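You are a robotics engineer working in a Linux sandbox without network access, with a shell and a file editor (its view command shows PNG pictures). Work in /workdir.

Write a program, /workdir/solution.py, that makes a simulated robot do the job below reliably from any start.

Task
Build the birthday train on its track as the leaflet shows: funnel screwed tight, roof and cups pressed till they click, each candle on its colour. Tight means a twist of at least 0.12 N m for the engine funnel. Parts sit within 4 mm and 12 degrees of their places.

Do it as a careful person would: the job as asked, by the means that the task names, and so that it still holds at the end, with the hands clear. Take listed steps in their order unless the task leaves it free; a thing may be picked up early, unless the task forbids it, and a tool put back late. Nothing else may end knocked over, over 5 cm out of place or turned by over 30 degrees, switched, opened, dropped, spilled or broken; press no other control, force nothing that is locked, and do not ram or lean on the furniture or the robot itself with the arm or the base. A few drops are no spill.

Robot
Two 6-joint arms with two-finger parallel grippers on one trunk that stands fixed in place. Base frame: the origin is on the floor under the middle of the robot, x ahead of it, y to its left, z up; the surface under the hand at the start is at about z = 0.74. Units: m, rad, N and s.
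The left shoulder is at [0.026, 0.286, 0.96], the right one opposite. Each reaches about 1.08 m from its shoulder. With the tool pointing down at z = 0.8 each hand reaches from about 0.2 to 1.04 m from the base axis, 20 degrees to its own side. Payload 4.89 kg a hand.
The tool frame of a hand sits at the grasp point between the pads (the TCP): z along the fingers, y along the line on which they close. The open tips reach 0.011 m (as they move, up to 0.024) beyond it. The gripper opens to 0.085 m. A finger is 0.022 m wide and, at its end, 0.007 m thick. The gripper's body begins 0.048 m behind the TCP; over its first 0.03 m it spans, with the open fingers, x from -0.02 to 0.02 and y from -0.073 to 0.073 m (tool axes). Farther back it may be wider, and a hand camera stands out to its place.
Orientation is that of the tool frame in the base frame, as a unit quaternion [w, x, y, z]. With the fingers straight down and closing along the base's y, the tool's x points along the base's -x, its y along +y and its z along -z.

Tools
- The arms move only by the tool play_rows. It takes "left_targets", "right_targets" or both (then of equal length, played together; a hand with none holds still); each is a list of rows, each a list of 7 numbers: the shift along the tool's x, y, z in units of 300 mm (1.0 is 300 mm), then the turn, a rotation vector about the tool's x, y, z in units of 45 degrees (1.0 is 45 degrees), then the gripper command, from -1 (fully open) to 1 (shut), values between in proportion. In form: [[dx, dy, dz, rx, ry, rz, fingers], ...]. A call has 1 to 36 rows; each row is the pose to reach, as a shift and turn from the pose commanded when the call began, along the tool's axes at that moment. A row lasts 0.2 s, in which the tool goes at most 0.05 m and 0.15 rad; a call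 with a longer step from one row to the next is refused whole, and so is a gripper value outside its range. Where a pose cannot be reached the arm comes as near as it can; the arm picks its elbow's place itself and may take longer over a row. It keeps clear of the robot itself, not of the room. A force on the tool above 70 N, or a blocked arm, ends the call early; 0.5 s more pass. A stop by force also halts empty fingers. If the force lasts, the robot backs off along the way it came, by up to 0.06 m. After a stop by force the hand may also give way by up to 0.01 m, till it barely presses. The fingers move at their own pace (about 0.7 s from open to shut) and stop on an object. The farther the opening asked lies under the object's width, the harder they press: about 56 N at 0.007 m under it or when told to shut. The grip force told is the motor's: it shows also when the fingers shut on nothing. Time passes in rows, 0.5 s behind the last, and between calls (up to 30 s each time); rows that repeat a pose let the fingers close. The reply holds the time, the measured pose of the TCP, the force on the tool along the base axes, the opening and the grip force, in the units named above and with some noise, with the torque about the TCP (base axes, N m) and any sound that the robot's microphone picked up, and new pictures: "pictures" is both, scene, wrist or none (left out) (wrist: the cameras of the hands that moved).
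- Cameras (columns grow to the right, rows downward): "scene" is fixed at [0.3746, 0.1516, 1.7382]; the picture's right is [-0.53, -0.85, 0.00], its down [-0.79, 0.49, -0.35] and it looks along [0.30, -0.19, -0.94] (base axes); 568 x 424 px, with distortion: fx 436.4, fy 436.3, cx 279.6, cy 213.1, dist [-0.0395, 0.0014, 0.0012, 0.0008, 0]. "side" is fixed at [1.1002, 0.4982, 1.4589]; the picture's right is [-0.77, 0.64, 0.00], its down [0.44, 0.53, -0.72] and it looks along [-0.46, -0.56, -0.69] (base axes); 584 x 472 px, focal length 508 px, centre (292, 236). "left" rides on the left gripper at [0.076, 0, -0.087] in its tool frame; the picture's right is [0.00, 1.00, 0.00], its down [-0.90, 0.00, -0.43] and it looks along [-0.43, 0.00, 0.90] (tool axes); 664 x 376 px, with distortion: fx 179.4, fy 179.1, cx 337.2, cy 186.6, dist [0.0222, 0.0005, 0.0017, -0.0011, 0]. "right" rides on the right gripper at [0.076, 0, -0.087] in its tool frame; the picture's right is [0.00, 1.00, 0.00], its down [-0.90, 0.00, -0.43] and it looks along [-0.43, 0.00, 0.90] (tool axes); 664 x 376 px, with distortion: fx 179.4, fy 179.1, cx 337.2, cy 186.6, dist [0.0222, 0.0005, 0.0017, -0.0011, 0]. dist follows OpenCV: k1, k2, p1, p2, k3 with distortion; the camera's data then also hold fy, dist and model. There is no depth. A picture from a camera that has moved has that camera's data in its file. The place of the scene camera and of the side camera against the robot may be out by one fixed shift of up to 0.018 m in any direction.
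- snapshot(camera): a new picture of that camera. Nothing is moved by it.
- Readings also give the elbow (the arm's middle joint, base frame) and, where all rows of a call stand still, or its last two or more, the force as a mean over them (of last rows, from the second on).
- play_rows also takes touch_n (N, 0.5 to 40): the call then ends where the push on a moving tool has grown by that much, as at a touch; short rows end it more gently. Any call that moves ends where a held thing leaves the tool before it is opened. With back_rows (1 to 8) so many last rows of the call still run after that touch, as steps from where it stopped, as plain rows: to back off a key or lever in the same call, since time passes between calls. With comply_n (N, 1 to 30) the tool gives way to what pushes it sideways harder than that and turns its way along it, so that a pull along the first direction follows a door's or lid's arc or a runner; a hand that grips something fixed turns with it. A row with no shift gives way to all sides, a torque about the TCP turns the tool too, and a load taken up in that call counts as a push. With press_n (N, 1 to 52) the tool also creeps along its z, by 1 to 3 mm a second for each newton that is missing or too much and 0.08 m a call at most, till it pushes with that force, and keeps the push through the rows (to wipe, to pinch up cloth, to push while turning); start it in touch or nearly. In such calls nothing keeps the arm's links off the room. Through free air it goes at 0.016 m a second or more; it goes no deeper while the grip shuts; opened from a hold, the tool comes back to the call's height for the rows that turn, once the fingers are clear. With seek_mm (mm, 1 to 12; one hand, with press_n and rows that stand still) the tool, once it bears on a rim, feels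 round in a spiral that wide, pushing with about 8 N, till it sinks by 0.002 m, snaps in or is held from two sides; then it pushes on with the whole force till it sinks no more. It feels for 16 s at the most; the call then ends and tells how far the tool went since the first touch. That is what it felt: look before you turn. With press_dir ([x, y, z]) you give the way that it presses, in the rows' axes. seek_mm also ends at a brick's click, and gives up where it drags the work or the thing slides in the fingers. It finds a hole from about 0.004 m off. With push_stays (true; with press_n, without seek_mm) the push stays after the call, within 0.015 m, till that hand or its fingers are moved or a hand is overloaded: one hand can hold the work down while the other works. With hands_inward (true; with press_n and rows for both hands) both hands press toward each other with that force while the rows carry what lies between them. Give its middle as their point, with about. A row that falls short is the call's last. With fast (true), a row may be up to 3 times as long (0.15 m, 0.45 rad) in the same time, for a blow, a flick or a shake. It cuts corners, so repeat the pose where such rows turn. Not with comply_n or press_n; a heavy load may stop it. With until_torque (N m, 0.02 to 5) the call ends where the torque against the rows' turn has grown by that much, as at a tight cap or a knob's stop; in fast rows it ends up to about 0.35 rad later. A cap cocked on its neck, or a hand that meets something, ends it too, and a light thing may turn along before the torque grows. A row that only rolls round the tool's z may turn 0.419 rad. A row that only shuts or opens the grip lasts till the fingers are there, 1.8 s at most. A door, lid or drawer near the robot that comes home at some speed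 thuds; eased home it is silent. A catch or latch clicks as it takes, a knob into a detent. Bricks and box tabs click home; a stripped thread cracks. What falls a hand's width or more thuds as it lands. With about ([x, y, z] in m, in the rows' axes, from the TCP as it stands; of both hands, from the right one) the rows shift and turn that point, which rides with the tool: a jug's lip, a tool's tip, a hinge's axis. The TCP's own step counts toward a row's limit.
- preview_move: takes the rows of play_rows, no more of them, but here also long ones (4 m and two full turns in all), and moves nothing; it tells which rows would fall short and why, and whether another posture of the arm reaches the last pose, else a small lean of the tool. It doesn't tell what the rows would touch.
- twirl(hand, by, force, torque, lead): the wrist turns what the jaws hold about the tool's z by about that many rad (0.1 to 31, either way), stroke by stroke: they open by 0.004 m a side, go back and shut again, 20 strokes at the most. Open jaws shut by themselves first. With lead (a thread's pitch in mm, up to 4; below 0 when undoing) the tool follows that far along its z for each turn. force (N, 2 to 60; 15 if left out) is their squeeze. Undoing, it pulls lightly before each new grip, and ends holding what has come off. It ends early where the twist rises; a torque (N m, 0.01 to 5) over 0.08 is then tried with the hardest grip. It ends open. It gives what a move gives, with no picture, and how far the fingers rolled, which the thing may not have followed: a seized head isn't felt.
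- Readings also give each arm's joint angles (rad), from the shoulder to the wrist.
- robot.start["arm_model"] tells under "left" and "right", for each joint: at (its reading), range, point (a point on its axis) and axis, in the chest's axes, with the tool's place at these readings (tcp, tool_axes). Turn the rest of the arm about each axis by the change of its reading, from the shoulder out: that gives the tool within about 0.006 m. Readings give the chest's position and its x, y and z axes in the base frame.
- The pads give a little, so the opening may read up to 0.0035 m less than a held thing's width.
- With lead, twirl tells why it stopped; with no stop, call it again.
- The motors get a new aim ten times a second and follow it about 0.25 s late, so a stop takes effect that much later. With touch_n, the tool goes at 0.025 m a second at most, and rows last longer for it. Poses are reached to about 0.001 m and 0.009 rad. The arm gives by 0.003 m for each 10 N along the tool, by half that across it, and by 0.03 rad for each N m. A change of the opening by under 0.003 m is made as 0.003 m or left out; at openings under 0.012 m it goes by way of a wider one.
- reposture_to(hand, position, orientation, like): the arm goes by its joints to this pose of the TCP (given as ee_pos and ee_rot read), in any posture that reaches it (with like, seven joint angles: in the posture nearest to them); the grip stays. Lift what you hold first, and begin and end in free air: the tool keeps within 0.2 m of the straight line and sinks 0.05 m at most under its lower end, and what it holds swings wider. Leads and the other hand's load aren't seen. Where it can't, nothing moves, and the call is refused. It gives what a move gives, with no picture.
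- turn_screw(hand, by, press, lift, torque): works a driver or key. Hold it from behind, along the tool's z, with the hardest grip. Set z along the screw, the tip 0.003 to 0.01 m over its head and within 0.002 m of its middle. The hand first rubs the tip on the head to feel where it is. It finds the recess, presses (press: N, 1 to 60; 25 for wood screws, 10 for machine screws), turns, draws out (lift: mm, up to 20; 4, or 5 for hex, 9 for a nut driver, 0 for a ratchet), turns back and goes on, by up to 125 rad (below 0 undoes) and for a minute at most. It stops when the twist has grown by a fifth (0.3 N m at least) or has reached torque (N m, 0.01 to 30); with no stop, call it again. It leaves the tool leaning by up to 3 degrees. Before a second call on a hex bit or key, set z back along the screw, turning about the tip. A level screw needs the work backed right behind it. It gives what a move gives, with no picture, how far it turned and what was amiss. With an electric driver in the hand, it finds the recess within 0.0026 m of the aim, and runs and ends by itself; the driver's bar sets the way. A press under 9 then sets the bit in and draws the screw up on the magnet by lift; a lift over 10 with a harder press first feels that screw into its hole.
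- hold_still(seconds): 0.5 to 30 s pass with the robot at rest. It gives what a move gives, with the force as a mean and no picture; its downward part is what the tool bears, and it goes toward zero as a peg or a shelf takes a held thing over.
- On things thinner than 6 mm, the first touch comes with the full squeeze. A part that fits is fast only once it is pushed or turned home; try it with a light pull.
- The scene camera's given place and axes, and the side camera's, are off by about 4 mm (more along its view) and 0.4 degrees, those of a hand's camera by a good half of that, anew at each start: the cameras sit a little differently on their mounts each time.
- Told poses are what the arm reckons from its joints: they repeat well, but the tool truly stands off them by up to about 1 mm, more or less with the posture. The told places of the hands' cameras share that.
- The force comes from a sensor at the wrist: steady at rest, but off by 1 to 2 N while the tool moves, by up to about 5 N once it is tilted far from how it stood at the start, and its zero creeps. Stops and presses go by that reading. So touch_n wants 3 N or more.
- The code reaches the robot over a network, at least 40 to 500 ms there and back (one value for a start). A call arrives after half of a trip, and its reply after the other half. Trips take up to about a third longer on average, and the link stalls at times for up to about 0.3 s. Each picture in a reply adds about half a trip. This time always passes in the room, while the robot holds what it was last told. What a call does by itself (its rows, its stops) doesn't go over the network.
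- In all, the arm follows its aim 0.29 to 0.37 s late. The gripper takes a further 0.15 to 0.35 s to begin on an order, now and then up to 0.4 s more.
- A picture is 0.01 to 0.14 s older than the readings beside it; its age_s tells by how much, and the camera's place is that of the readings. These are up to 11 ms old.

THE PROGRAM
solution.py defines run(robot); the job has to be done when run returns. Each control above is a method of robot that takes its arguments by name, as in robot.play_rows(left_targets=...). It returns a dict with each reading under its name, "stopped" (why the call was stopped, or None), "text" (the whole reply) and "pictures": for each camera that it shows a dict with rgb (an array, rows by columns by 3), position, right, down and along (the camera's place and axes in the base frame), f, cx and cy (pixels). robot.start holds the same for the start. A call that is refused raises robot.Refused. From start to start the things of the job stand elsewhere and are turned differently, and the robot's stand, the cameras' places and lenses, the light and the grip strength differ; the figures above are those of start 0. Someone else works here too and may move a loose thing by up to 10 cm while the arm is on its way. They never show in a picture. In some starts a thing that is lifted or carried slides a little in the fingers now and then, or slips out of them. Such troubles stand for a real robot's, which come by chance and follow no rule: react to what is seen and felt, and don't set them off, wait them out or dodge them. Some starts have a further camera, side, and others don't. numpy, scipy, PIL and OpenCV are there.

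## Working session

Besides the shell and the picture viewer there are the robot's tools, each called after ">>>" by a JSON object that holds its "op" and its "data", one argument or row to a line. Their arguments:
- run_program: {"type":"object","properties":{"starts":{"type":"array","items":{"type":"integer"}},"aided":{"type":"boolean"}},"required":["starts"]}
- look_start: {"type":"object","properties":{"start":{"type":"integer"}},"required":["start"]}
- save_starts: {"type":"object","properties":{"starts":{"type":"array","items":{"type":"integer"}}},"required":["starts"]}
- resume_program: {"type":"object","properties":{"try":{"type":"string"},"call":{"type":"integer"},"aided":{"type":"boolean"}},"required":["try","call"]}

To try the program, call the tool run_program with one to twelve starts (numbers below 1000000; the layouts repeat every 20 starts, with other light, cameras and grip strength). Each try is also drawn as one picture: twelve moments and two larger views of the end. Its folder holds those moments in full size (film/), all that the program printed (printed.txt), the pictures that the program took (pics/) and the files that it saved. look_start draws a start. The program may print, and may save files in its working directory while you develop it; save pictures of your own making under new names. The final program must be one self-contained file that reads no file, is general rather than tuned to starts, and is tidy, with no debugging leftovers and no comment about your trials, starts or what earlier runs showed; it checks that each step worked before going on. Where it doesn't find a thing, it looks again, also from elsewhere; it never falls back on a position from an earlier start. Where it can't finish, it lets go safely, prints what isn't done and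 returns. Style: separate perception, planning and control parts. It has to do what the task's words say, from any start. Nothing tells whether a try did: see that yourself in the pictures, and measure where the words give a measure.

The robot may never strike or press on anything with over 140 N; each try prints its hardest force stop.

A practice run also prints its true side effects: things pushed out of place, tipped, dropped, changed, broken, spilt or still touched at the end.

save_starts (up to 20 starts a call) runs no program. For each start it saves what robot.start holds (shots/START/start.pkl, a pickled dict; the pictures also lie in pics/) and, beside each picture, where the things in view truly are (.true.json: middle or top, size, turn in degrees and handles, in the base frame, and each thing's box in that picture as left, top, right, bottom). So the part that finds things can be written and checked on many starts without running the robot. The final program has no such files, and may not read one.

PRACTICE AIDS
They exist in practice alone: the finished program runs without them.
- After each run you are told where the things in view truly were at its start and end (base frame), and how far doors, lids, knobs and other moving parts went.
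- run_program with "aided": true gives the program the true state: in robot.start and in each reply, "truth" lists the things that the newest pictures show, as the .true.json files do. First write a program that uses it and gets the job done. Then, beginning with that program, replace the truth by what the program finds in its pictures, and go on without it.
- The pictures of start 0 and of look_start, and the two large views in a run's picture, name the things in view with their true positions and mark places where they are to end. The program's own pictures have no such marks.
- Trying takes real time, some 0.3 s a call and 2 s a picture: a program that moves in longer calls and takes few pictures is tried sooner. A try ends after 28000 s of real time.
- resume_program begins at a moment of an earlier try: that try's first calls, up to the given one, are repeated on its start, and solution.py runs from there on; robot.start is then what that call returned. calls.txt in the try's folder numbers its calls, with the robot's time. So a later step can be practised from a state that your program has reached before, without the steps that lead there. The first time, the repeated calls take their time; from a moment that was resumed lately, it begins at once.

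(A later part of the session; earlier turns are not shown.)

```bash
cd /workdir && cat src/h_job.py
```

```text
# =============================================================================
# Control: both hands
# =============================================================================

ALL_ROUND = (0, 0), (25 * DEG, -2.3), (30 * DEG, -0.9), (30 * DEG, 0.9), (25 * DEG, 2.3)


class Crew:
    """The two hands, moved so that they keep clear of the things and of each other."""

    def __init__(self, link, world):
        self.world = world
        self.hands = [Hand(link, side) for side in ("left", "right")]

    def obstacles(self, hand):
        return self.world.solids(hand.load) + [(h.shape, h.pose) for h in self.hands if h is not hand]

    def is_clear(self, hand, T, margin=15 * MM):
        return hand.arm.is_clear(T, hand.spread, self.obstacles(hand), margin, hand.load, margin)

    def nearest_hand(self, point):
        return max(self.hands, key=lambda hand: hand.arm.wrist(point, -UP)[0])

    def go(self, hand, goal, look=False):
        return hand.follow(hand.arm.route(hand.pose, goal, hand.spread, self.obstacles(hand), hand.load), look)

    def park(self, *but):
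        for hand in self.hands:
            if hand not in but and not is_within(hand.pose, hand.home, 0.02, 0.3):
                self.go(hand, hand.home)

    def bring(self, hand, T, look=False):
        """Move one hand to a pose, with the other one out of its way."""
        self.park(hand)
        return self.go(hand, T, look)

    def look_at(self, target, hand=None, tilt=0.0, roll=0.0, distance=0.17):
        """A picture of a point, from as near as there is room; the tool tilts away from its camera."""
        hand = hand or self.nearest_hand(target)
        self.park(hand)
        if not hand.load:
            hand.asked_gap = FULL_GAP
        direction = hand.arm.tool_pose(target, -UP, roll)[:3, :3] @ (-np.sin(tilt), 0, np.cos(tilt))
        for extra, back in sorted(itertools.product(np.arange(0, 0.3, 0.02), np.arange(0, 0.2, 0.04)), key=sum):
            T = hand.facing(target - (back, 0, 0), direction, roll, distance + extra)
            if self.is_clear(hand, T, 30 * MM):
                return self.go(hand, T, look=True)
        raise NoRoom("there is no room to look")

    def look_round(self, target, distance):
        """Pictures of a point from above and from all sides where there is room."""
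        views = []
        for tilt, roll in ALL_ROUND:
            with contextlib.suppress(NoRoom):
                views.append(self.look_at(target, None, tilt, roll, distance))
        return views

    def look_from_high(self, hand, x, y, tilt=0.0, roll=0.0):
        hand.asked_gap = FULL_GAP
        T = hand.arm.tool_pose((x, y, TABLE_Z + 0.31), turn([0, -tilt * DEG, 0]) @ -UP, roll)
        return self.bring(hand, T, look=True)

    def two_views(self, hand, hover, variant=0, shift=(0, 0, 0)):
        """Pictures from beside a hover pose and from the pose itself, where the hand then stays."""
        self.park(hand)
        offsets = np.roll([(-50, 45, 0), (-50, -45, 0), (-70, 0, 0), (0, 60, 0), (0, -60, 0), (50, 0, 0)], -variant, 0)
        asides = (raised(shifted(hover, hover[:3, :3] @ offset * (MM, MM, 0) + shift), height)
                  for height in (0.015, 0.04, 0.07, 0.1) for offset in offsets)
        aside = itertools.islice((T for T in asides if self.is_clear(hand, T)), 1)
        return [self.go(hand, T, look=True) for T in [*aside, hover]]


# =============================================================================
# Control: looking round
# =============================================================================

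SURVEY = {"left": [(0.5, 0.22, 0), (0.82, 0.3, 0), (0.72, -0.05, 20)], "right": [(0.5, -0.27, 0), (0.82, -0.35, 0)]}
CALIBRATION = (0, -2.3, 0.17), (30 * DEG, -1.1, 0.15), (0, 0, 0.26), (30 * DEG, 1.1, 0.15), (0, 2.3, 0.17)


class Scout:
    """Takes the pictures from which the world is learnt."""

    def __init__(self, crew, world):
        self.crew, self.world = crew, world

    def survey(self):
        """Find all things, and calibrate the cameras."""
        crew, world = self.crew, self.world
        views = {hand: [crew.look_from_high(hand, *place) for place in SURVEY[hand.side]] for hand in crew.hands}
        world.find_missing(sum(views.values(), []))
        log("survey", world)
        sweep = self.sweep()
        while world.missing() and (view := next(sweep, None)):
            world.find_missing([view])
            log("search", world, None, view)
        if not (world.track.known and world.leaflet.known):
            raise Setback("the track or the leaflet cannot be found")
        for hand in crew.hands[::-1]:
            error = self.calibrate(hand)
            for view in views[hand]:
                view.camera = view.camera @ error
        for thing in world.things:
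            if thing.known and thing is not world.leaflet:
                world.measure([thing], sum(views.values(), []), ROUGHLY)
        for part in world.missing():
            if part.kind.grips:
                with contextlib.suppress(Setback):
                    self.search(part, None)

    def calibrate(self, hand):
        """Correct how the camera sits on the hand, from pictures all round a vehicle; returns the correction."""
        vehicles = [t for t in [self.world.chassis, *self.world.wagons.values()] if t.known]
        vehicles.sort(key=lambda t: np.linalg.norm(t.middle[:2] - (0.55, 0.3 * hand.arm.base[1])))
        for vehicle in vehicles:
            views = [self.crew.look_at(vehicle.middle, hand, *way) for way in CALIBRATION]
            error = self.world.camera_error(vehicle, views)
            log("calibrate", hand, vehicle, views, error)
            if error is not None:
                hand.mount = hand.mount @ error
                return error
            self.world.refresh(views[-1])
        raise Setback(f"the {hand.side} camera cannot be calibrated")

    def read_leaflet(self):
        target = apply(self.world.leaflet.pose, on_leaflet([(260, 50)])[0] * MM)
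        for distance in (0.22, 0.17, 0.27):
            view = self.crew.look_at(target, tilt=35 * DEG, distance=distance)
            orders = self.world.read_leaflet(view)
            log("leaflet", view, orders, self.world)
            if orders:
                return orders
        raise Setback("the leaflet cannot be read")

    def sweep(self):
        """Pictures from all over the table, taken as they are asked for."""
        for roll, x, y in itertools.product((0, 2.4), (0.86, 0.68, 0.48), (-0.42, -0.15, 0.12, 0.38)):
            yield self.crew.look_from_high(self.crew.nearest_hand(np.array([x, y, 1.0])), x, y, 0, roll)

    def search(self, part, near):
        """Look for a lost part, first round a point, then all over the table."""
        crew, world = self.crew, self.world
        distance = 0.15 + part.solid.radius
        if near is not None:
            near = np.array([*near[:2], TABLE_Z + 0.02])
            views = crew.look_round(near, distance)
            for spot in world.sightings(part, views, near, 0.2):
                close = views if np.linalg.norm(spot - near) < 0.04 else crew.look_round(spot, distance)
                if world.find_close(part, close, spot):
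                    return
        for spot in world.sightings(part, list(self.sweep()), np.mean(TABLE_AREA, 0), 0.65):
            if world.find_close(part, crew.look_round(spot, distance), spot):
                return
        raise Setback(f"the {part.name} is not to be seen")

    def look_at_seat(self, step):
        """Look whether a part is at its seat, and how it sits there."""
        part = step.part
        part.put(step.goal(), step.base)
        views = [self.crew.look_at(part.middle, roll=roll) for roll in (-0.8, 0.8)]
        step.seated = self.world.sits(part, views) and step.finish != "screw"
        if not step.seated and not self.world.measure_loose(part, views):
            part.forget()

    def find_again(self, step):
        """Look for the part of a step that went wrong, first where it was last."""
        part = step.part
        part.forget()
        step.seated = False
        near = part.last_seen
        if near is not None and np.linalg.norm((near - step.goal()[:3, 3])[:2]) < 0.04:
            self.look_at_seat(step)
        if not part.known:
            self.search(part, near)

    def inspect(self, steps):
        """Look along the finished train; returns the steps whose parts are not in their places."""
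        world = self.world
        spots = apply(world.track.pose, np.array([(x, 20, 50) for x in (60, 220, 370)]) * MM)
        views = [self.crew.look_at(spot, distance=0.2) for spot in spots]
        log("inspect", world, steps, views)
        loose = [step for step in steps if not step.part.firm]
        for step in loose:
            step.part.put(step.base.pose @ step.seat, step.base)
        doubtful = [step for step in loose if not world.sits(step.part, views)]
        for step in doubtful:
            self.look_at_seat(step)
        return [step for step in doubtful if not step.seated]


# =============================================================================
# Control: the job
# =============================================================================

ATTEMPTS, MOST_TRANSFERS = 8, 6
HOPS = 0, 2.2, -2.2, 4.4, -4.4, 6.6, -6.6, 8.8, -8.8
FUNNEL_TWIST, FUNNEL_PITCH, FUNNEL_LEAST_TURN = 0.2, 1.0, 10.0


def persist(action, remedy):
    """Do something; after a setback, apply the remedy and try again."""
    for attempt in range(ATTEMPTS):
        try:
            if attempt:
                remedy()
            return action()
        except Setback as setback:
            print(f"Setback: {setback}")
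            log("setback")
    raise Setback("too many setbacks")


class Builder:
    """Carries out the steps of the leaflet."""

    def __init__(self, robot):
        self.link, self.world = Link(robot), World()
        self.crew = Crew(self.link, self.world)
        self.scout = Scout(self.crew, self.world)
        self.planner = Planner(self.world, self.crew.hands)
        self.steps, self.taken_from = [], None

    def build(self):
        self.steps = persist(self.prepare, self.let_go)
        self.work_through()
        for step in persist(lambda: self.scout.inspect(self.steps), self.let_go):
            step.done = False
        self.work_through()

    def prepare(self):
        self.scout.survey()
        return steps_of(self.world, *self.scout.read_leaflet())

    def work_through(self):
        for step in self.steps:
            log("begin", self)
            if not step.done:
                persist(functools.partial(self.carry_out, step), functools.partial(self.recover, step))

    def carry_out(self, step):
        part = step.part
        for _ in range(MOST_TRANSFERS):
            if not part.known:
                self.scout.find_again(step)
            if not step.seated:
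                transfer = self.approach(step)
                self.take(transfer)
                self.deliver(transfer)
        if not step.seated:
            raise Setback(f"the {part.name} gets no nearer to its place")
        if step.finish == "click" and not self.link.clicked:
            self.press_home(part)
        part.firm, step.done = step.finish != "rest", True

    def recover(self, step):
        self.let_go()
        if not step.part.firm:
            self.scout.find_again(step)

    def let_go(self):
        """Lift the hands clear, and put back what they still hold."""
        for hand in self.crew.hands:
            if hand.load and hand.is_gripping:
                hand.rise()
                T = self.taken_from @ inverse(hand.load.local)
                self.crew.bring(hand, raised(T, 0.035))
                hand.feel(raised(T, -8 * MM), 2.5 * MM, 4)
            if hand.load:
                hand.load.put(hand.load.pose)
                hand.load = None
            if hand.pose[2, 3] < CLEAR_Z:
                hand.set_gap(min(max(hand.gap + 8 * MM, hand.asked_gap), FULL_GAP))
                hand.rise()

    def withdraw(self):
        persist(self.let_go, lambda: None)
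        persist(self.crew.park, self.let_go)

    def approach(self, step):
        """Hover over the part and measure it from close by; returns the transfer to make from there."""
        part, world = step.part, self.world
        if any(thing.base is part for thing in world.things):
            raise Setback(f"the {part.name} cannot be moved with parts on it")
        transfer = self.planner.plan(step)
        for variant in range(4):
            hand, spot = transfer.hand, part.middle
            hand.asked_gap = transfer.pick.opening
            views = self.crew.two_views(hand, hand.over(part, transfer.pick.tool), variant)
            world.refresh(views[-1])
            seen = world.measure_loose(part, views)
            log("pick", part, views, seen, world)
            if not seen and np.linalg.norm(part.middle - spot) < 5 * MM:
                raise Setback(f"the {part.name} is not where it was")
            transfer = self.planner.plan(step)
            if seen and transfer.hand is hand and hand.is_above(transfer.pick.tool):
                return transfer
        raise Setback(f"the {part.name} cannot be approached")

    def take(self, transfer):
        hand, hold, part = transfer.hand, transfer.pick, transfer.step.part
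        hand.asked_gap = hold.opening
        hand.follow([hand.over(part, hold.tool, 8 * MM)])
        if hand.feel(hold.tool, 5 * MM, 6):
            self.planner.snags.append(hold.tool[:3, 1])
            raise Setback(f"the fingers met something on the way to the {part.name}")
        hand.set_gap(max(transfer.grasp.width - 9 * MM, 0))
        log("grip", hand, transfer)
        held = hold.tool @ inverse(transfer.grasp.tool)
        widest = transfer.grasp.width if is_within(held, hold.part, np.inf, 1 * DEG) else hold.opening - 6 * MM
        if not transfer.grasp.width - 2.5 * MM < hand.gap < widest + 2.5 * MM:
            raise Setback(f"the {part.name} is not between the fingers")
        across = hand.pose[:3, 1]
        part.put(shifted(held, across * (across @ (hand.pose - hold.tool)[:3, 3])), hand)
        hand.load, self.taken_from, self.planner.snags = part, hold.part, []
        hand.follow([raised(hand.pose, hold.lift)])
        self.link.clicked = False

    def deliver(self, transfer):
        """Put the held part in its place, let go, and check that it sits."""
        step, hand = transfer.step, transfer.hand
        part, turned = step.part, inverse(step.goal()) @ transfer.place.part

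        def seated():
            return step.goal() @ turned @ inverse(part.local)

        for attempt in range(3):
            if not self.aim(transfer, raised(seated(), transfer.place.lift), attempt):
                self.world.refresh(self.crew.look_at(step.goal()[:3, 3], hand, distance=0.27))
            elif self.insert(transfer, seated(), attempt):
                break
        else:
            raise Setback(f"the {part.name} does not go in")
        hand.load = None
        part.put(step.goal() @ turned, step.base)
        step.seated = part.firm = step.finish == "screw" or (step.finish == "click" and self.link.clicked)
        hand.set_gap(max(transfer.place.opening, hand.gap + 4 * MM))
        view = hand.follow([hand.over(part, hand.pose)], look=True)
        step.seated = part.firm or self.world.sits(part, [view])
        if not step.base and (not step.seated or transfer.pick.part[2, 2] < 0.98):
            part.forget()
        elif not step.seated:
            raise Setback(f"the {part.name} does not sit in its place")

    def aim(self, transfer, hover, variant):
        """Hover over the seat, and measure it and the part in the fingers; tells whether the seat was seen."""
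        step, hand, world = transfer.step, transfer.hand, self.world
        if not step.base:
            world.measure_held(step.part, self.crew.bring(hand, hover, look=True), transfer.grasp)
            return True
        views = self.crew.two_views(hand, hover, variant, -0.05 * step.goal()[:3, 0] * bool(step.ahead))
        if not world.measure_held(step.part, views[-1], transfer.grasp):
            raise Setback(f"the {step.part.name} does not sit well in the fingers")
        seen = world.measure(step.references, views, ON_TABLE, step.goal()[:3, 3])
        log("target", step, views, seen, world)
        return seen

    def insert(self, transfer, seated, attempt):
        """Put the held part into its seat, or else lift it again; tells whether it sits.

        A tall figure would swing in the fingers if it were dragged round a rim, so it hops from spot to spot.
        """
        step, hand, lift = transfer.step, transfer.hand, transfer.place.lift
        spots, remedies = [seated], []
        if step.base and step.part in self.world.figures.values():
            across, others = seated[:3, 1], self.world.solids(step.part)
            spots = [shifted(seated, hop * MM * np.cross(across, UP) + (0, MM, -MM)[attempt] * across) for hop in HOPS]
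            spots, remedies = [T for T in spots if not touches(hand.shape, T, others, -2 * MM)], [{}]
        elif step.base and not step.part.kind.coupling:
            remedies = [{}, {"seek_mm": 3 + 2 * attempt}]
        for spot in spots:
            hand.move(raised(spot, lift))
            if self.lower(hand, step, spot, list(remedies)) and (step.finish != "screw" or self.screw(hand)):
                return True
            hand.follow([raised(hand.pose, spot[2, 3] + lift - hand.pose[2, 3])])
        return False

    def lower(self, hand, step, seated, remedies):
        """Lower the part until it sits, with one way of pressing after another if it catches; tells whether it sits."""
        def height():
            return hand.pose[2, 3] - seated[2, 3]

        sure = 3 * MM if remedies and step.finish == "rest" else step.play
        while True:
            before = height()
            hand.feel(raised(seated, -step.play), 2.5 * MM, 5)
            log("felt", hand, seated)
            stuck = height() > before - 1.5 * MM
            if height() < sure or (stuck and not remedies):
                return height() < step.play and np.linalg.norm((hand.pose - seated)[:2, 3]) < 4.5 * MM
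            if stuck:
                hand.press(8, **remedies.pop(0))
                log("sought", hand, seated)

    def press_home(self, part):
        """Press on a part with shut fingers, ever harder, until it clicks."""
        hand, touch = self.planner.pressing(part)
        hand.set_gap(0)
        self.crew.bring(hand, raised(touch, 8 * MM))
        hand.move(raised(touch, 8 * MM))
        hand.feel(raised(touch, -3 * MM), 2.5 * MM, 4)
        log("felt", hand, touch)
        direction = -UP
        for force in (12, 20, 28, 36, 44, 52):
            if not self.link.clicked:
                hand.press(force, direction)
                log("pressed", hand, touch)
                direction = direction + 0.5 * hand.force * (1, 1, 0) / force
        hand.follow([raised(touch, 15 * MM)])
        if not self.link.clicked:
            raise Setback(f"the {part.name} does not click")

    def screw(self, hand):
        """Screw the held part on; tells whether it came tight. If it jams early or never grips, it is undone."""
        total = 0.0
        for _ in range(3):
            rolled, tight = hand.twirl(28, FUNNEL_PITCH, FUNNEL_TWIST)
            log("twirled", hand, hand.pose)
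            total += rolled
            if tight:
                break
        if tight and total > FUNNEL_LEAST_TURN:
            return True
        hand.twirl(-25, -FUNNEL_PITCH, 2 * FUNNEL_TWIST)
        hand.set_gap(hand.load.kind.grips[0].width * MM - 9 * MM)
        return False


def run(robot):
    builder = Builder(robot)
    for stage in (builder.build, builder.withdraw):
        try:
            stage()
        except Setback as setback:
            print(f"Giving up: {setback}")
    undone = [step.part.name for step in builder.steps if not step.done] if builder.steps else ["the whole train"]
    print(f"Not done: {', '.join(undone)}" if undone else "Done: the train is built")
```

```bash
cd /workdir && cat src/e_world.py src/g_control.py
```

```text
# =============================================================================
# Perception: the things on the table
# =============================================================================

FOUND, PRESENT, GLIMPSED = 0.58, 0.42, 0.3
MATCHED, WELL_MATCHED, RECOGNISED = 0.42, 0.62, 1.25
ON_TABLE, IN_HOLE, ANYHOW = spread(5, 0.6, 0.4, 6), spread(3, 0.6, 0.3, 4), spread(6, 6, 12, 12)
ROUGHLY, IN_SEAT, ASKEW = spread(8, 0.6, 0.1, 6), spread(2, 1.5, 3, 5), spread(2, 1, 1.5, 3)
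CAMERA_SPREAD = np.repeat([2.5 * MM, 0.3 * DEG], 3)
STEADY_GRIP, SLID_GRIP, SWUNG_GRIP = (np.array([0.4 * MM, 0.3 * MM, slide * MM, 0.5 * DEG, swing * DEG, 0.4 * DEG])
                                      for slide, swing in ((0.4, 0.5), (3, 0.5), (3, 8)))


class Thing:
    """One thing; its pose is kept relative to its `base`, which is a thing, a hand or None."""

    def __init__(self, name, kind):
        self.name, self.kind, self.solid = name, kind, kind.solid
        self.base = self.local = self.last_seen = None
        self.firm = False

    @property
    def pose(self):
        return self.local if self.base is None else self.base.pose @ self.local

    @property
    def known(self):
        return self.local is not None and (self.base is None or self.base.known)

    @property
    def middle(self):
        return apply(self.pose, self.solid.centre)

    @property
    def is_askew(self):
        return self.base is None and (self.pose[2, 2] < 0.98 or self.pose[2, 3] > TABLE_Z + 6 * MM)

    def put(self, T, base=None):
        self.base, self.local = base, T if base is None else inverse(base.pose) @ T

    def forget(self):
        if self.known:
            self.last_seen = self.middle
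        self.base = self.local = None

    def body(self, T, uncertainty, *frame):
        return Body([(self.solid, np.eye(4))], T, uncertainty, *frame)


def standing_fit(thing, views, others):
    """Fit a thing that stands about where it is believed to; it may lean, or face the other way."""
    upright, shift = (IN_HOLE, 2 * MM) if thing.base else (ON_TABLE, 4 * MM)
    facings = [thing.pose] + [thing.pose @ pose(rotation=turn_z(np.pi))] * (thing.kind.turns == 1)
    likely = [thing.pose] + [by_colours(views[-1:], thing.solid, T, others, shift) for T in facings]
    around = [shifted(likely[1], (x, y, 0)) for x, y in arc((0, 0), 5 * MM, 0, 300, 6)]
    body = best_fit(views, [thing.body(T, upright) for T in likely], others)
    if body.match < WELL_MATCHED:
        body = best_fit(views, [thing.body(T, upright) for T in [body.pose] + around], others)
    if body.match < WELL_MATCHED:
        leaning = best_fit(views, [thing.body(T, ANYHOW) for T in [body.pose] + likely], others)
        body = leaning if leaning.match > body.match + 0.1 else body
    return body


def merit_of(body, views, others):
    """How well edges and colours bear out a loose body, less a penalty if it floats or is sunk in the table."""
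    solid = body.members[0][0]
    height = lowest(solid, body.pose) - TABLE_Z
    floats = height > 3 * MM and not touches(solid, body.pose, others, 3 * MM)
    return body.match + Pattern(views, solid, body.pose, others).score() - 0.3 * floats - 50 * max(-height - 2 * MM, 0)


class World:
    """All things of the kit, and where they are believed to be."""

    def __init__(self):
        self.track, self.leaflet = Thing("track", TRACK), Thing("leaflet", LEAFLET)
        self.chassis, self.boiler, self.cab = Thing("chassis", CHASSIS), Thing("boiler", BOILER), Thing("cab", CAB)
        self.roof, self.funnel = Thing("roof", ROOF), Thing("funnel", FUNNEL)
        self.wagons = {colour: Thing(f"{colour} wagon", kind) for colour, kind in WAGONS.items()}
        self.candles = {colour: Thing(f"{colour} candle", kind) for colour, kind in CANDLES.items()}
        self.cups = [Thing(f"cup {k + 1}", CUP) for k in range(4)]
        self.figures = {"orange": Thing("sun", SUN), "green": Thing("number", NUMBER)}
        self.racks = {Thing("candle rack", CANDLE_RACK): (list(self.candles.values()), CANDLE_HOLES),
                      Thing("figure rack", FIGURE_RACK): (list(self.figures.values()), FIGURE_HOLES)}
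        self.things = [self.track, self.leaflet, *self.racks, self.chassis, *self.wagons.values(), self.boiler,
                       self.cab, self.roof, *self.figures.values(), *self.candles.values(), *self.cups, self.funnel]

    def solids(self, *without):
        return [(t.solid, t.pose) for t in self.things if t.known and t not in without]

    def missing(self):
        return [t for t in self.things if not t.known]

    def firm_group(self, thing):
        """The lowest thing that this one is firmly joined to, and all that is firm on that."""
        while thing.firm:
            thing = thing.base
        group = [thing]
        for member in group:
            group += [t for t in self.things if t.firm and t.base is member]
        return group

    def find_missing(self, views):
        """Search the views for all unknown things, large ones first."""
        racked = [*self.candles.values(), *self.figures.values()]
        for thing in self.things:
            if not thing.known:
                find = (self.find_leaflet if thing is self.leaflet else self.find_rack if thing in self.racks
                        else self.find_in_rack if thing in racked else self.find_on_table)
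                find(thing, views)

    def find_on_table(self, thing, views):
        kind, others = thing.kind, self.solids(thing)
        guesses = [(view, T) for view in views for spot in blobs(view, kind, others) for T in poses_at(kind, np.eye(4), spot)]
        score, T = best_match(thing.solid, guesses, others)
        if score > FOUND:
            thing.put(T)
        return thing.known

    def sightings(self, thing, views, middle, reach):
        """Spots where the views show a lost thing's colour, and no other thing that has moved there."""
        for view in views:
            self.refresh(view)
        return stray_spots(views, thing.kind, self.solids(thing), middle, reach, reach / 50)

    def find_close(self, thing, views, spot):
        """Find a thing in its rack, or else in any attitude, from close views all round a spot."""
        if self.find_in_rack(thing, views) and not self.measure_loose(thing, views):
            thing.forget()
        return thing.known or self.find_anyhow(thing, views, spot)

    def find_anyhow(self, thing, views, spot):
        others = self.solids(thing)
        for centre in stray_spots(views, thing.kind, others, spot, 0.05, 3 * MM)[:1]:
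            poses = likely_poses(thing.kind, views, others, centre)
            upright = [pose(T[:3, 3] * (1, 1, 0) + TABLE_Z * UP, turn_onto(T[:3, 2], UP) @ T[:3, :3])
                       for T in poses if T[2, 2] > 0.9 and T[2, 3] < TABLE_Z + 6 * MM]
            bodies = [thing.body(T, ON_TABLE) for T in upright] + [thing.body(T, ANYHOW) for T in poses]
            for body in bodies:
                fit_bodies(views, [body], others, (9, 6, 4, 3, 2.5))
            merits = [merit_of(body, views, others) + 0.1 * (k < len(upright)) for k, body in enumerate(bodies)]
            log("anyhow", thing, views, bodies, merits, spot, self)
            if max(merits, default=0) > RECOGNISED:
                thing.put(bodies[np.argmax(merits)].pose)
        return thing.known

    def find_rack(self, rack, views):
        """The racks look alike, so each is told by what stands in it."""
        inside = [thing for thing in self.racks[rack][0] if thing.local is None or thing.base is rack]
        others, matches = self.solids(rack), []
        for view in views:
            for spot in blobs(view, rack.kind, others):
                score, T = best_match(rack.solid, [(view, T) for T in poses_at(rack.kind, np.eye(4), spot)], others)
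                if score > PRESENT:
                    filled = np.mean([self.in_holes(thing, rack, T, [view])[0] for thing in inside] or [score])
                    log("rack", rack, T, score, filled)
                    matches += [(score + filled, T)] if filled > GLIMPSED else []
        if matches:
            rack.put(max(matches, key=lambda match: match[0])[1])
            for thing in inside:
                self.find_in_rack(thing, views)
        return rack.known

    def in_holes(self, thing, rack, rack_pose, views):
        """The best (score, pose) of a thing in the holes of a rack."""
        others = self.solids(thing, rack, *self.racks[rack][0]) + [(rack.solid, rack_pose)]
        yaws = (0, np.pi) if thing.kind.turns == 1 else (0,)
        poses = [rack_pose @ pose(np.array(hole) * MM, turn_z(yaw)) for hole in self.racks[rack][1] for yaw in yaws]
        patterns = [Pattern([view], thing.solid, T, others) for view in views for T in poses]
        climbs = [(p.climb(sliding_steps(3 * MM, 0)[:2], 4)[0], p.pose) for p in patterns if p.visible > 0.4]
        return max(climbs, key=lambda pair: pair[0], default=(0.0, None))

    def find_in_rack(self, thing, views):
        for rack, (contents, _) in self.racks.items():
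            if thing in contents and rack.known:
                score, T = self.in_holes(thing, rack, rack.pose, views)
                if score > PRESENT:
                    thing.put(T, rack)
        return thing.known

    def find_leaflet(self, leaflet, views):
        """The leaflet stands somewhere behind the track and faces it."""
        if not self.track.known:
            return
        guesses = [self.track.pose @ pose((x * MM, y * MM, 0), turn_z(yaw * DEG))
                   for x in range(-160, 161, 40) for y in (80, 130, 180) for yaw in (-10, 0, 10)]
        view = max(views, key=lambda v: Pattern([v], LEAFLET_PRINTS, guesses[len(guesses) // 2]).area)
        score, T = best_match(LEAFLET_PRINTS, [(view, T) for T in guesses], self.solids())
        if score > FOUND:
            leaflet.put(T)

    def read_leaflet(self, view):
        """The wagons' and the figures' colours from front to rear, or None if they are not clear."""
        T = Pattern([view], LEAFLET_PRINTS, self.leaflet.pose).climb(sliding_steps(6 * MM, 2 * DEG), 12)[1]
        body = Body([(LEAFLET_PRINTS, np.eye(4))], T, spread(8, 1, 0.3, 3))
        fit_bodies([view], [body], self.solids(self.leaflet), spans=(9, 6, 4))
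        window = np.mgrid[-8:9:2, -4:5:2].reshape(2, -1).T
        orders = []
        for colours, spots in ((self.wagons, LEAFLET_WAGONS), (self.figures, LEAFLET_FIGURES)):
            pixels = view.project(apply(body.pose, np.array([on_leaflet(window + spot) for spot in spots]) * MM))
            share = {colour: view.sample(view.colour_map(colour), pixels).mean(1) for colour in colours}
            ranked = sorted((sum(share[c][k] for k, c in enumerate(order)), order)
                            for order in itertools.permutations(colours))
            if ranked[-1][0] - ranked[-2][0] < 0.15:
                return None
            orders.append(ranked[-1][1])
        self.leaflet.put(body.pose)
        return orders

    def refresh(self, view):
        """Forget the loose things that a view shows to be gone, and search it for them."""
        gone = []
        for thing in self.things:
            if thing.known and thing.base is None and thing is not self.leaflet:
                pattern = Pattern([view], thing.solid, thing.pose, self.solids(thing), 18)
                if pattern.visible > 0.6 and pattern.area > 120:
                    if pattern.climb(sliding_steps(3 * MM, 4 * DEG), 3)[0] < PRESENT:
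                        gone.append((thing, thing.pose))
        for thing, old_pose in gone:
            thing.forget()
            if not (self.find_rack if thing in self.racks else self.find_on_table)(thing, [view]):
                thing.put(old_pose)

    def camera_error(self, thing, views):
        """The error of the camera that took views from all round a thing, or None if the thing is not seen."""
        others = self.solids(thing)
        body = thing.body(by_colours(views, thing.solid, thing.pose, others), ROUGHLY)
        error = fit_bodies(views, [body], others, (12, 12, 9, 7, 5, 4, 3, 2.5), CAMERA_SPREAD)
        if body.match < WELL_MATCHED:
            return None
        thing.put(body.pose)
        return error

    def measure(self, things, views, uncertainty, focus=None):
        """Fit things, each with what is firm on it, to the views; tells whether the first one matched."""
        groups = [self.firm_group(thing) for thing in things]
        others = self.solids(*itertools.chain(*groups))

        def fit(poses):
            fitted = [Body([(t.solid, inverse(g[0].pose) @ t.pose) for t in g], T, uncertainty,
                           focus=focus if g[0] is self.track else None) for g, T in zip(groups, poses)]
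            fit_bodies(views, fitted, others)
            return fitted

        bodies = fit([g[0].pose for g in groups])
        if min(body.match for body in bodies) < WELL_MATCHED:
            second = fit([by_colours(views, g[0].solid, g[0].pose, self.solids(g[0])) for g in groups])
            bodies = [b if b.match > a.match + 0.1 else a for a, b in zip(bodies, second)]
        if bodies[0].match < MATCHED:
            return False
        for group, body in zip(groups, bodies):
            if body.match > 0.33:
                group[0].put(body.pose, group[0].base)
        return True

    def measure_loose(self, thing, views):
        """Measure a thing that is only roughly known; tells whether it was seen."""
        if thing.base in self.racks:
            self.measure_loose(thing.base, views)
        others = self.solids(thing)
        if thing.is_askew:
            T = by_colours(views, thing.solid, thing.pose, others, 2 * MM)
            body = best_fit(views, [thing.body(guess, ASKEW) for guess in (thing.pose, T)], others)
        else:
            body = standing_fit(thing, views, others)
        seen = body.match > MATCHED and not body.is_refuted
        if seen:
            thing.put(body.pose, thing.base)
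        return seen

    def measure_held(self, part, view, grasp):
        """Measure how a part sits between the pads; it may have slid down, or swung about their middle.

        The picture of a thin part, which is seen edge on, does not tell that.
        """
        hand, others = part.base, self.solids(part)
        view.blockers = view.blockers[:1]
        y, pivot = hand.pose[:3, 1], apply(hand.pose, grasp.pivot)
        z = unit(UP - y * y[2])
        axes = np.column_stack([np.cross(y, z), y, z])

        def fit(uncertainty, moves):
            guesses = [nudged(part.pose, np.r_[-slide * MM * z, swing * DEG * y], pivot) for slide, swing in moves]
            return best_fit([view], [part.body(T, uncertainty, axes, pivot) for T in guesses], others)

        body = fit(STEADY_GRIP, [(0, 0)])
        bodies = [body]
        for uncertainty, moves, margin in ((SLID_GRIP, itertools.product((0, 4, 8, 12), [0]), 0.08),
                                           (SWUNG_GRIP, itertools.product((0, 6), (0, -12, 12, -24, 24)), 0.12)):
            if grasp.width > THIN and body.match < 0.78:
                slipped = fit(uncertainty, moves)
                bodies.append(slipped)
                body = slipped if slipped.match > max(body.match + margin, MATCHED) else body
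        log("inhand", hand, part, bodies, body, view, self)
        if not body.is_refuted:
            part.put(body.pose, hand)
        view.blockers.append((part.solid, part.pose))
        return not body.is_refuted

    def sits(self, part, views):
        """Whether the views show a part where it is believed to sit on its base, which is measured anew."""
        if part.base:
            self.measure([part.base], views, IN_HOLE, part.middle)
        group = self.firm_group(part)
        body = Body([(t.solid, inverse(part.pose) @ t.pose) for t in group], part.pose, IN_SEAT)
        fit_bodies(views, [body], self.solids(*group), (9, 6, 4, 2.5))
        log("placed", part, body, views, self)
        distance = np.linalg.norm(apply(body.pose, part.solid.centre) - part.middle)
        angle = np.linalg.norm(rotvec_of(inverse(part.pose) @ body.pose) * (1, 1, part.kind.turns != ROUND))
        return not body.is_refuted and distance < 3.5 * MM and angle < 8 * DEG


# =============================================================================
# Control: one hand
# =============================================================================

CLEAR_Z = TABLE_Z + 0.14


def tool_of(reading, side):
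    w, x, y, z = reading[f"{side}_ee_rot"]
    return pose(reading[f"{side}_ee_pos"], Rotation.from_quat([x, y, z, w]).as_matrix())


def camera_of(picture):
    u, _, vt = np.linalg.svd(np.column_stack([picture["right"], picture["down"], picture["along"]]))
    return pose(picture["position"], u @ vt)


class Link:
    """The connection to the robot, its newest readings, and whether a click was heard."""

    def __init__(self, robot):
        self.robot, self.reading, self.clicked = robot, robot.start, False

    def call(self, name, **arguments):
        try:
            self.reading = getattr(self.robot, name)(**arguments)
        except self.robot.Refused as refusal:
            raise Setback(f"the robot refused {name}: {refusal}") from refusal
        self.clicked |= bool(re.search("heard.*(snap|click)", self.reading["text"]))
        return self.reading


class Hand:
    """One arm with its gripper and camera."""
    known = True

    def __init__(self, link, side):
        start = link.reading
        self.link, self.side = link, side
        self.arm = Arm(start["arm_model"][side], pose(start["chest position"], np.array(start["chest axes"]).T))
        self.mount = inverse(self.pose) @ camera_of(start["pictures"][side])
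        self.told_mount = self.mount[:3, :3]
        self.home = self.arm.tool_pose((0.42, np.copysign(0.52, self.arm.base[1]), TABLE_Z + 0.33))
        self.asked_gap, self.load = FULL_GAP, None

    @property
    def pose(self):
        return tool_of(self.link.reading, self.side)

    @property
    def gap(self):
        return self.link.reading[f"{self.side}_finger_gap"]

    @property
    def force(self):
        return np.array(self.link.reading[f"{self.side}_force"])

    @property
    def spread(self):
        """The widest that the fingers are or are about to be."""
        return max(self.gap, self.asked_gap)

    @property
    def shape(self):
        return hand_shape(round(self.spread / MM))

    @property
    def is_gripping(self):
        return self.gap > self.asked_gap + 2 * MM

    def over(self, part, tool, room=0.02):
        """The tool pose over `tool` at which the fingertips are clear of a part."""
        return self.arm.within_reach(backed(tool, highest(part.solid, part.pose) + room - lowest(self.shape, tool)))

    def is_above(self, T):
        return abs(T[2, 1]) < 0.8 and is_within(self.pose, backed(T, self.pose[2, 3] - T[2, 3]), 0.025, 12 * DEG)

    def play(self, poses, **options):
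        """Go through tool poses in one call; tells why it stopped early, if it did."""
        steps = inverse(self.pose) @ np.array(poses)
        fingers = float(np.clip(1 - 2 * self.asked_gap / FULL_GAP, -1, 1))
        rows = [[*(T[:3, 3] / 0.3).tolist(), *(rotvec_of(T) / (45 * DEG)).tolist(), fingers] for T in steps]
        stopped = self.link.call("play_rows", **{f"{self.side}_targets": rows}, **options)["stopped"]
        if self.load and not self.is_gripping:
            raise Setback(f"the {self.load.name} slipped out of the fingers")
        return stopped

    def follow(self, corners, look=False):
        """Go from corner to corner through free air; may end with a picture, which it returns."""
        fast = self.load is None
        rows, last = [], self.pose
        for corner in corners:
            across = np.linalg.norm((corner - last)[:2, 3]) > 0.03 or not is_within(last, corner, np.inf, 0.3)
            limits = (0.09, 0.3) if fast and across else (0.045, 0.135)
            if not is_within(last, corner, 0.2 * MM, 0.1 * DEG):
                rows += thinned([last] + self.arm.between(last, corner, 6 * MM), *limits)
                rows += rows[-1:]
                last = corner
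        rows += [rows[-1] if rows else last] * (look or not rows)
        while rows:
            count = next((k for k, T in enumerate(rows) if k == 36 or not is_within(self.pose, T, np.inf, 2.6)), len(rows))
            chunk, rows = rows[:count], rows[count:]
            stopped = self.play(chunk, fast=fast, pictures="wrist" if look and not rows else "none")
            if stopped:
                raise Setback(f"the {self.side} hand was stopped: {stopped}")
        return self.view() if look else None

    def rise(self):
        self.follow([self.arm.within_reach(raised(self.pose, max(CLEAR_Z + 5 * MM - self.pose[2, 3], 0)))])

    def move(self, goal):
        """A short move, corrected until the hand stands at the goal."""
        for _ in range(2):
            if not is_within(self.pose, goal, 0.4 * MM, 0.3 * DEG):
                self.follow([goal])

    def feel(self, goal, step, force):
        """Move straight until the goal or a touch; tells whether something was touched."""
        rows = line(self.pose, goal, step)
        return any(self.play(rows[k:k + 36], touch_n=force) for k in range(0, len(rows), 36))

    def press(self, force, direction=-UP, **options):
        """Push with a force for a moment."""
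        self.play([self.pose] * 5, press_n=force, press_dir=(unit(direction) @ self.pose[:3, :3]).tolist(), **options)

    def twirl(self, angle, lead, torque):
        """Turn a part on its thread; tells how far the fingers rolled, and whether the torque was reached."""
        text = self.link.call("twirl", hand=self.side, by=angle, force=20, torque=torque, lead=lead)["text"]
        self.asked_gap = self.gap
        rolled = re.search(r"fingers rolled: (-?[\d.]+)", text)
        return float(rolled[1]) if rolled else 0.0, "torque asked" in text

    def set_gap(self, gap):
        if abs(gap - self.asked_gap) > 0.5 * MM:
            self.asked_gap = gap
            self.play([self.pose])

    def view(self):
        picture = self.link.reading["pictures"][self.side]
        tool = pose(self.pose[:3, 3], camera_of(picture)[:3, :3] @ self.told_mount.T)
        view = View(picture, tool @ self.mount, [(finger_shapes(round(self.gap / MM)), tool)])
        if self.load:
            view.blockers.append((self.load.solid, self.load.pose))
        return view

    def facing(self, target, direction, roll, distance, angle=10 * DEG):
        """The tool pose from which the camera sees a point, `angle` off the tool's axis toward the fingers."""
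        T = self.arm.tool_pose(target - 0.1 * direction, direction, roll)
        sight = self.mount[:3, 3] + distance * np.array([-np.sin(angle), 0, np.cos(angle)])
        return self.arm.tool_pose(target - T[:3, :3] @ sight, direction, self.arm.slack_and_roll(T)[1])


def is_within(A, B, distance, angle):
    return np.linalg.norm((A - B)[:3, 3]) <= distance and (A[:3, :3] * B[:3, :3]).sum() >= 1 + 2 * np.cos(angle)


def thinned(path, distance, angle):
    """The fewest poses of a dense path (its start left out) whose steps keep within limits."""
    kept = [path[0]]
    for T, following in zip(path[1:], path[2:]):
        if not is_within(kept[-1], following, distance, angle):
            kept.append(T)
    return kept[1:] + path[-1:]


def line(A, B, step):
    """Poses from A (left out) straight to B."""
    shift, spin = (B - A)[:3, 3], rotvec_of(inverse(A) @ B)
    count = 1 + int(max(np.linalg.norm(shift) / step, np.linalg.norm(spin) / 0.13))
    return [pose(A[:3, 3] + s * shift, A[:3, :3] @ turn(s * spin)) for s in np.linspace(0, 1, count + 1)[1:]]
```

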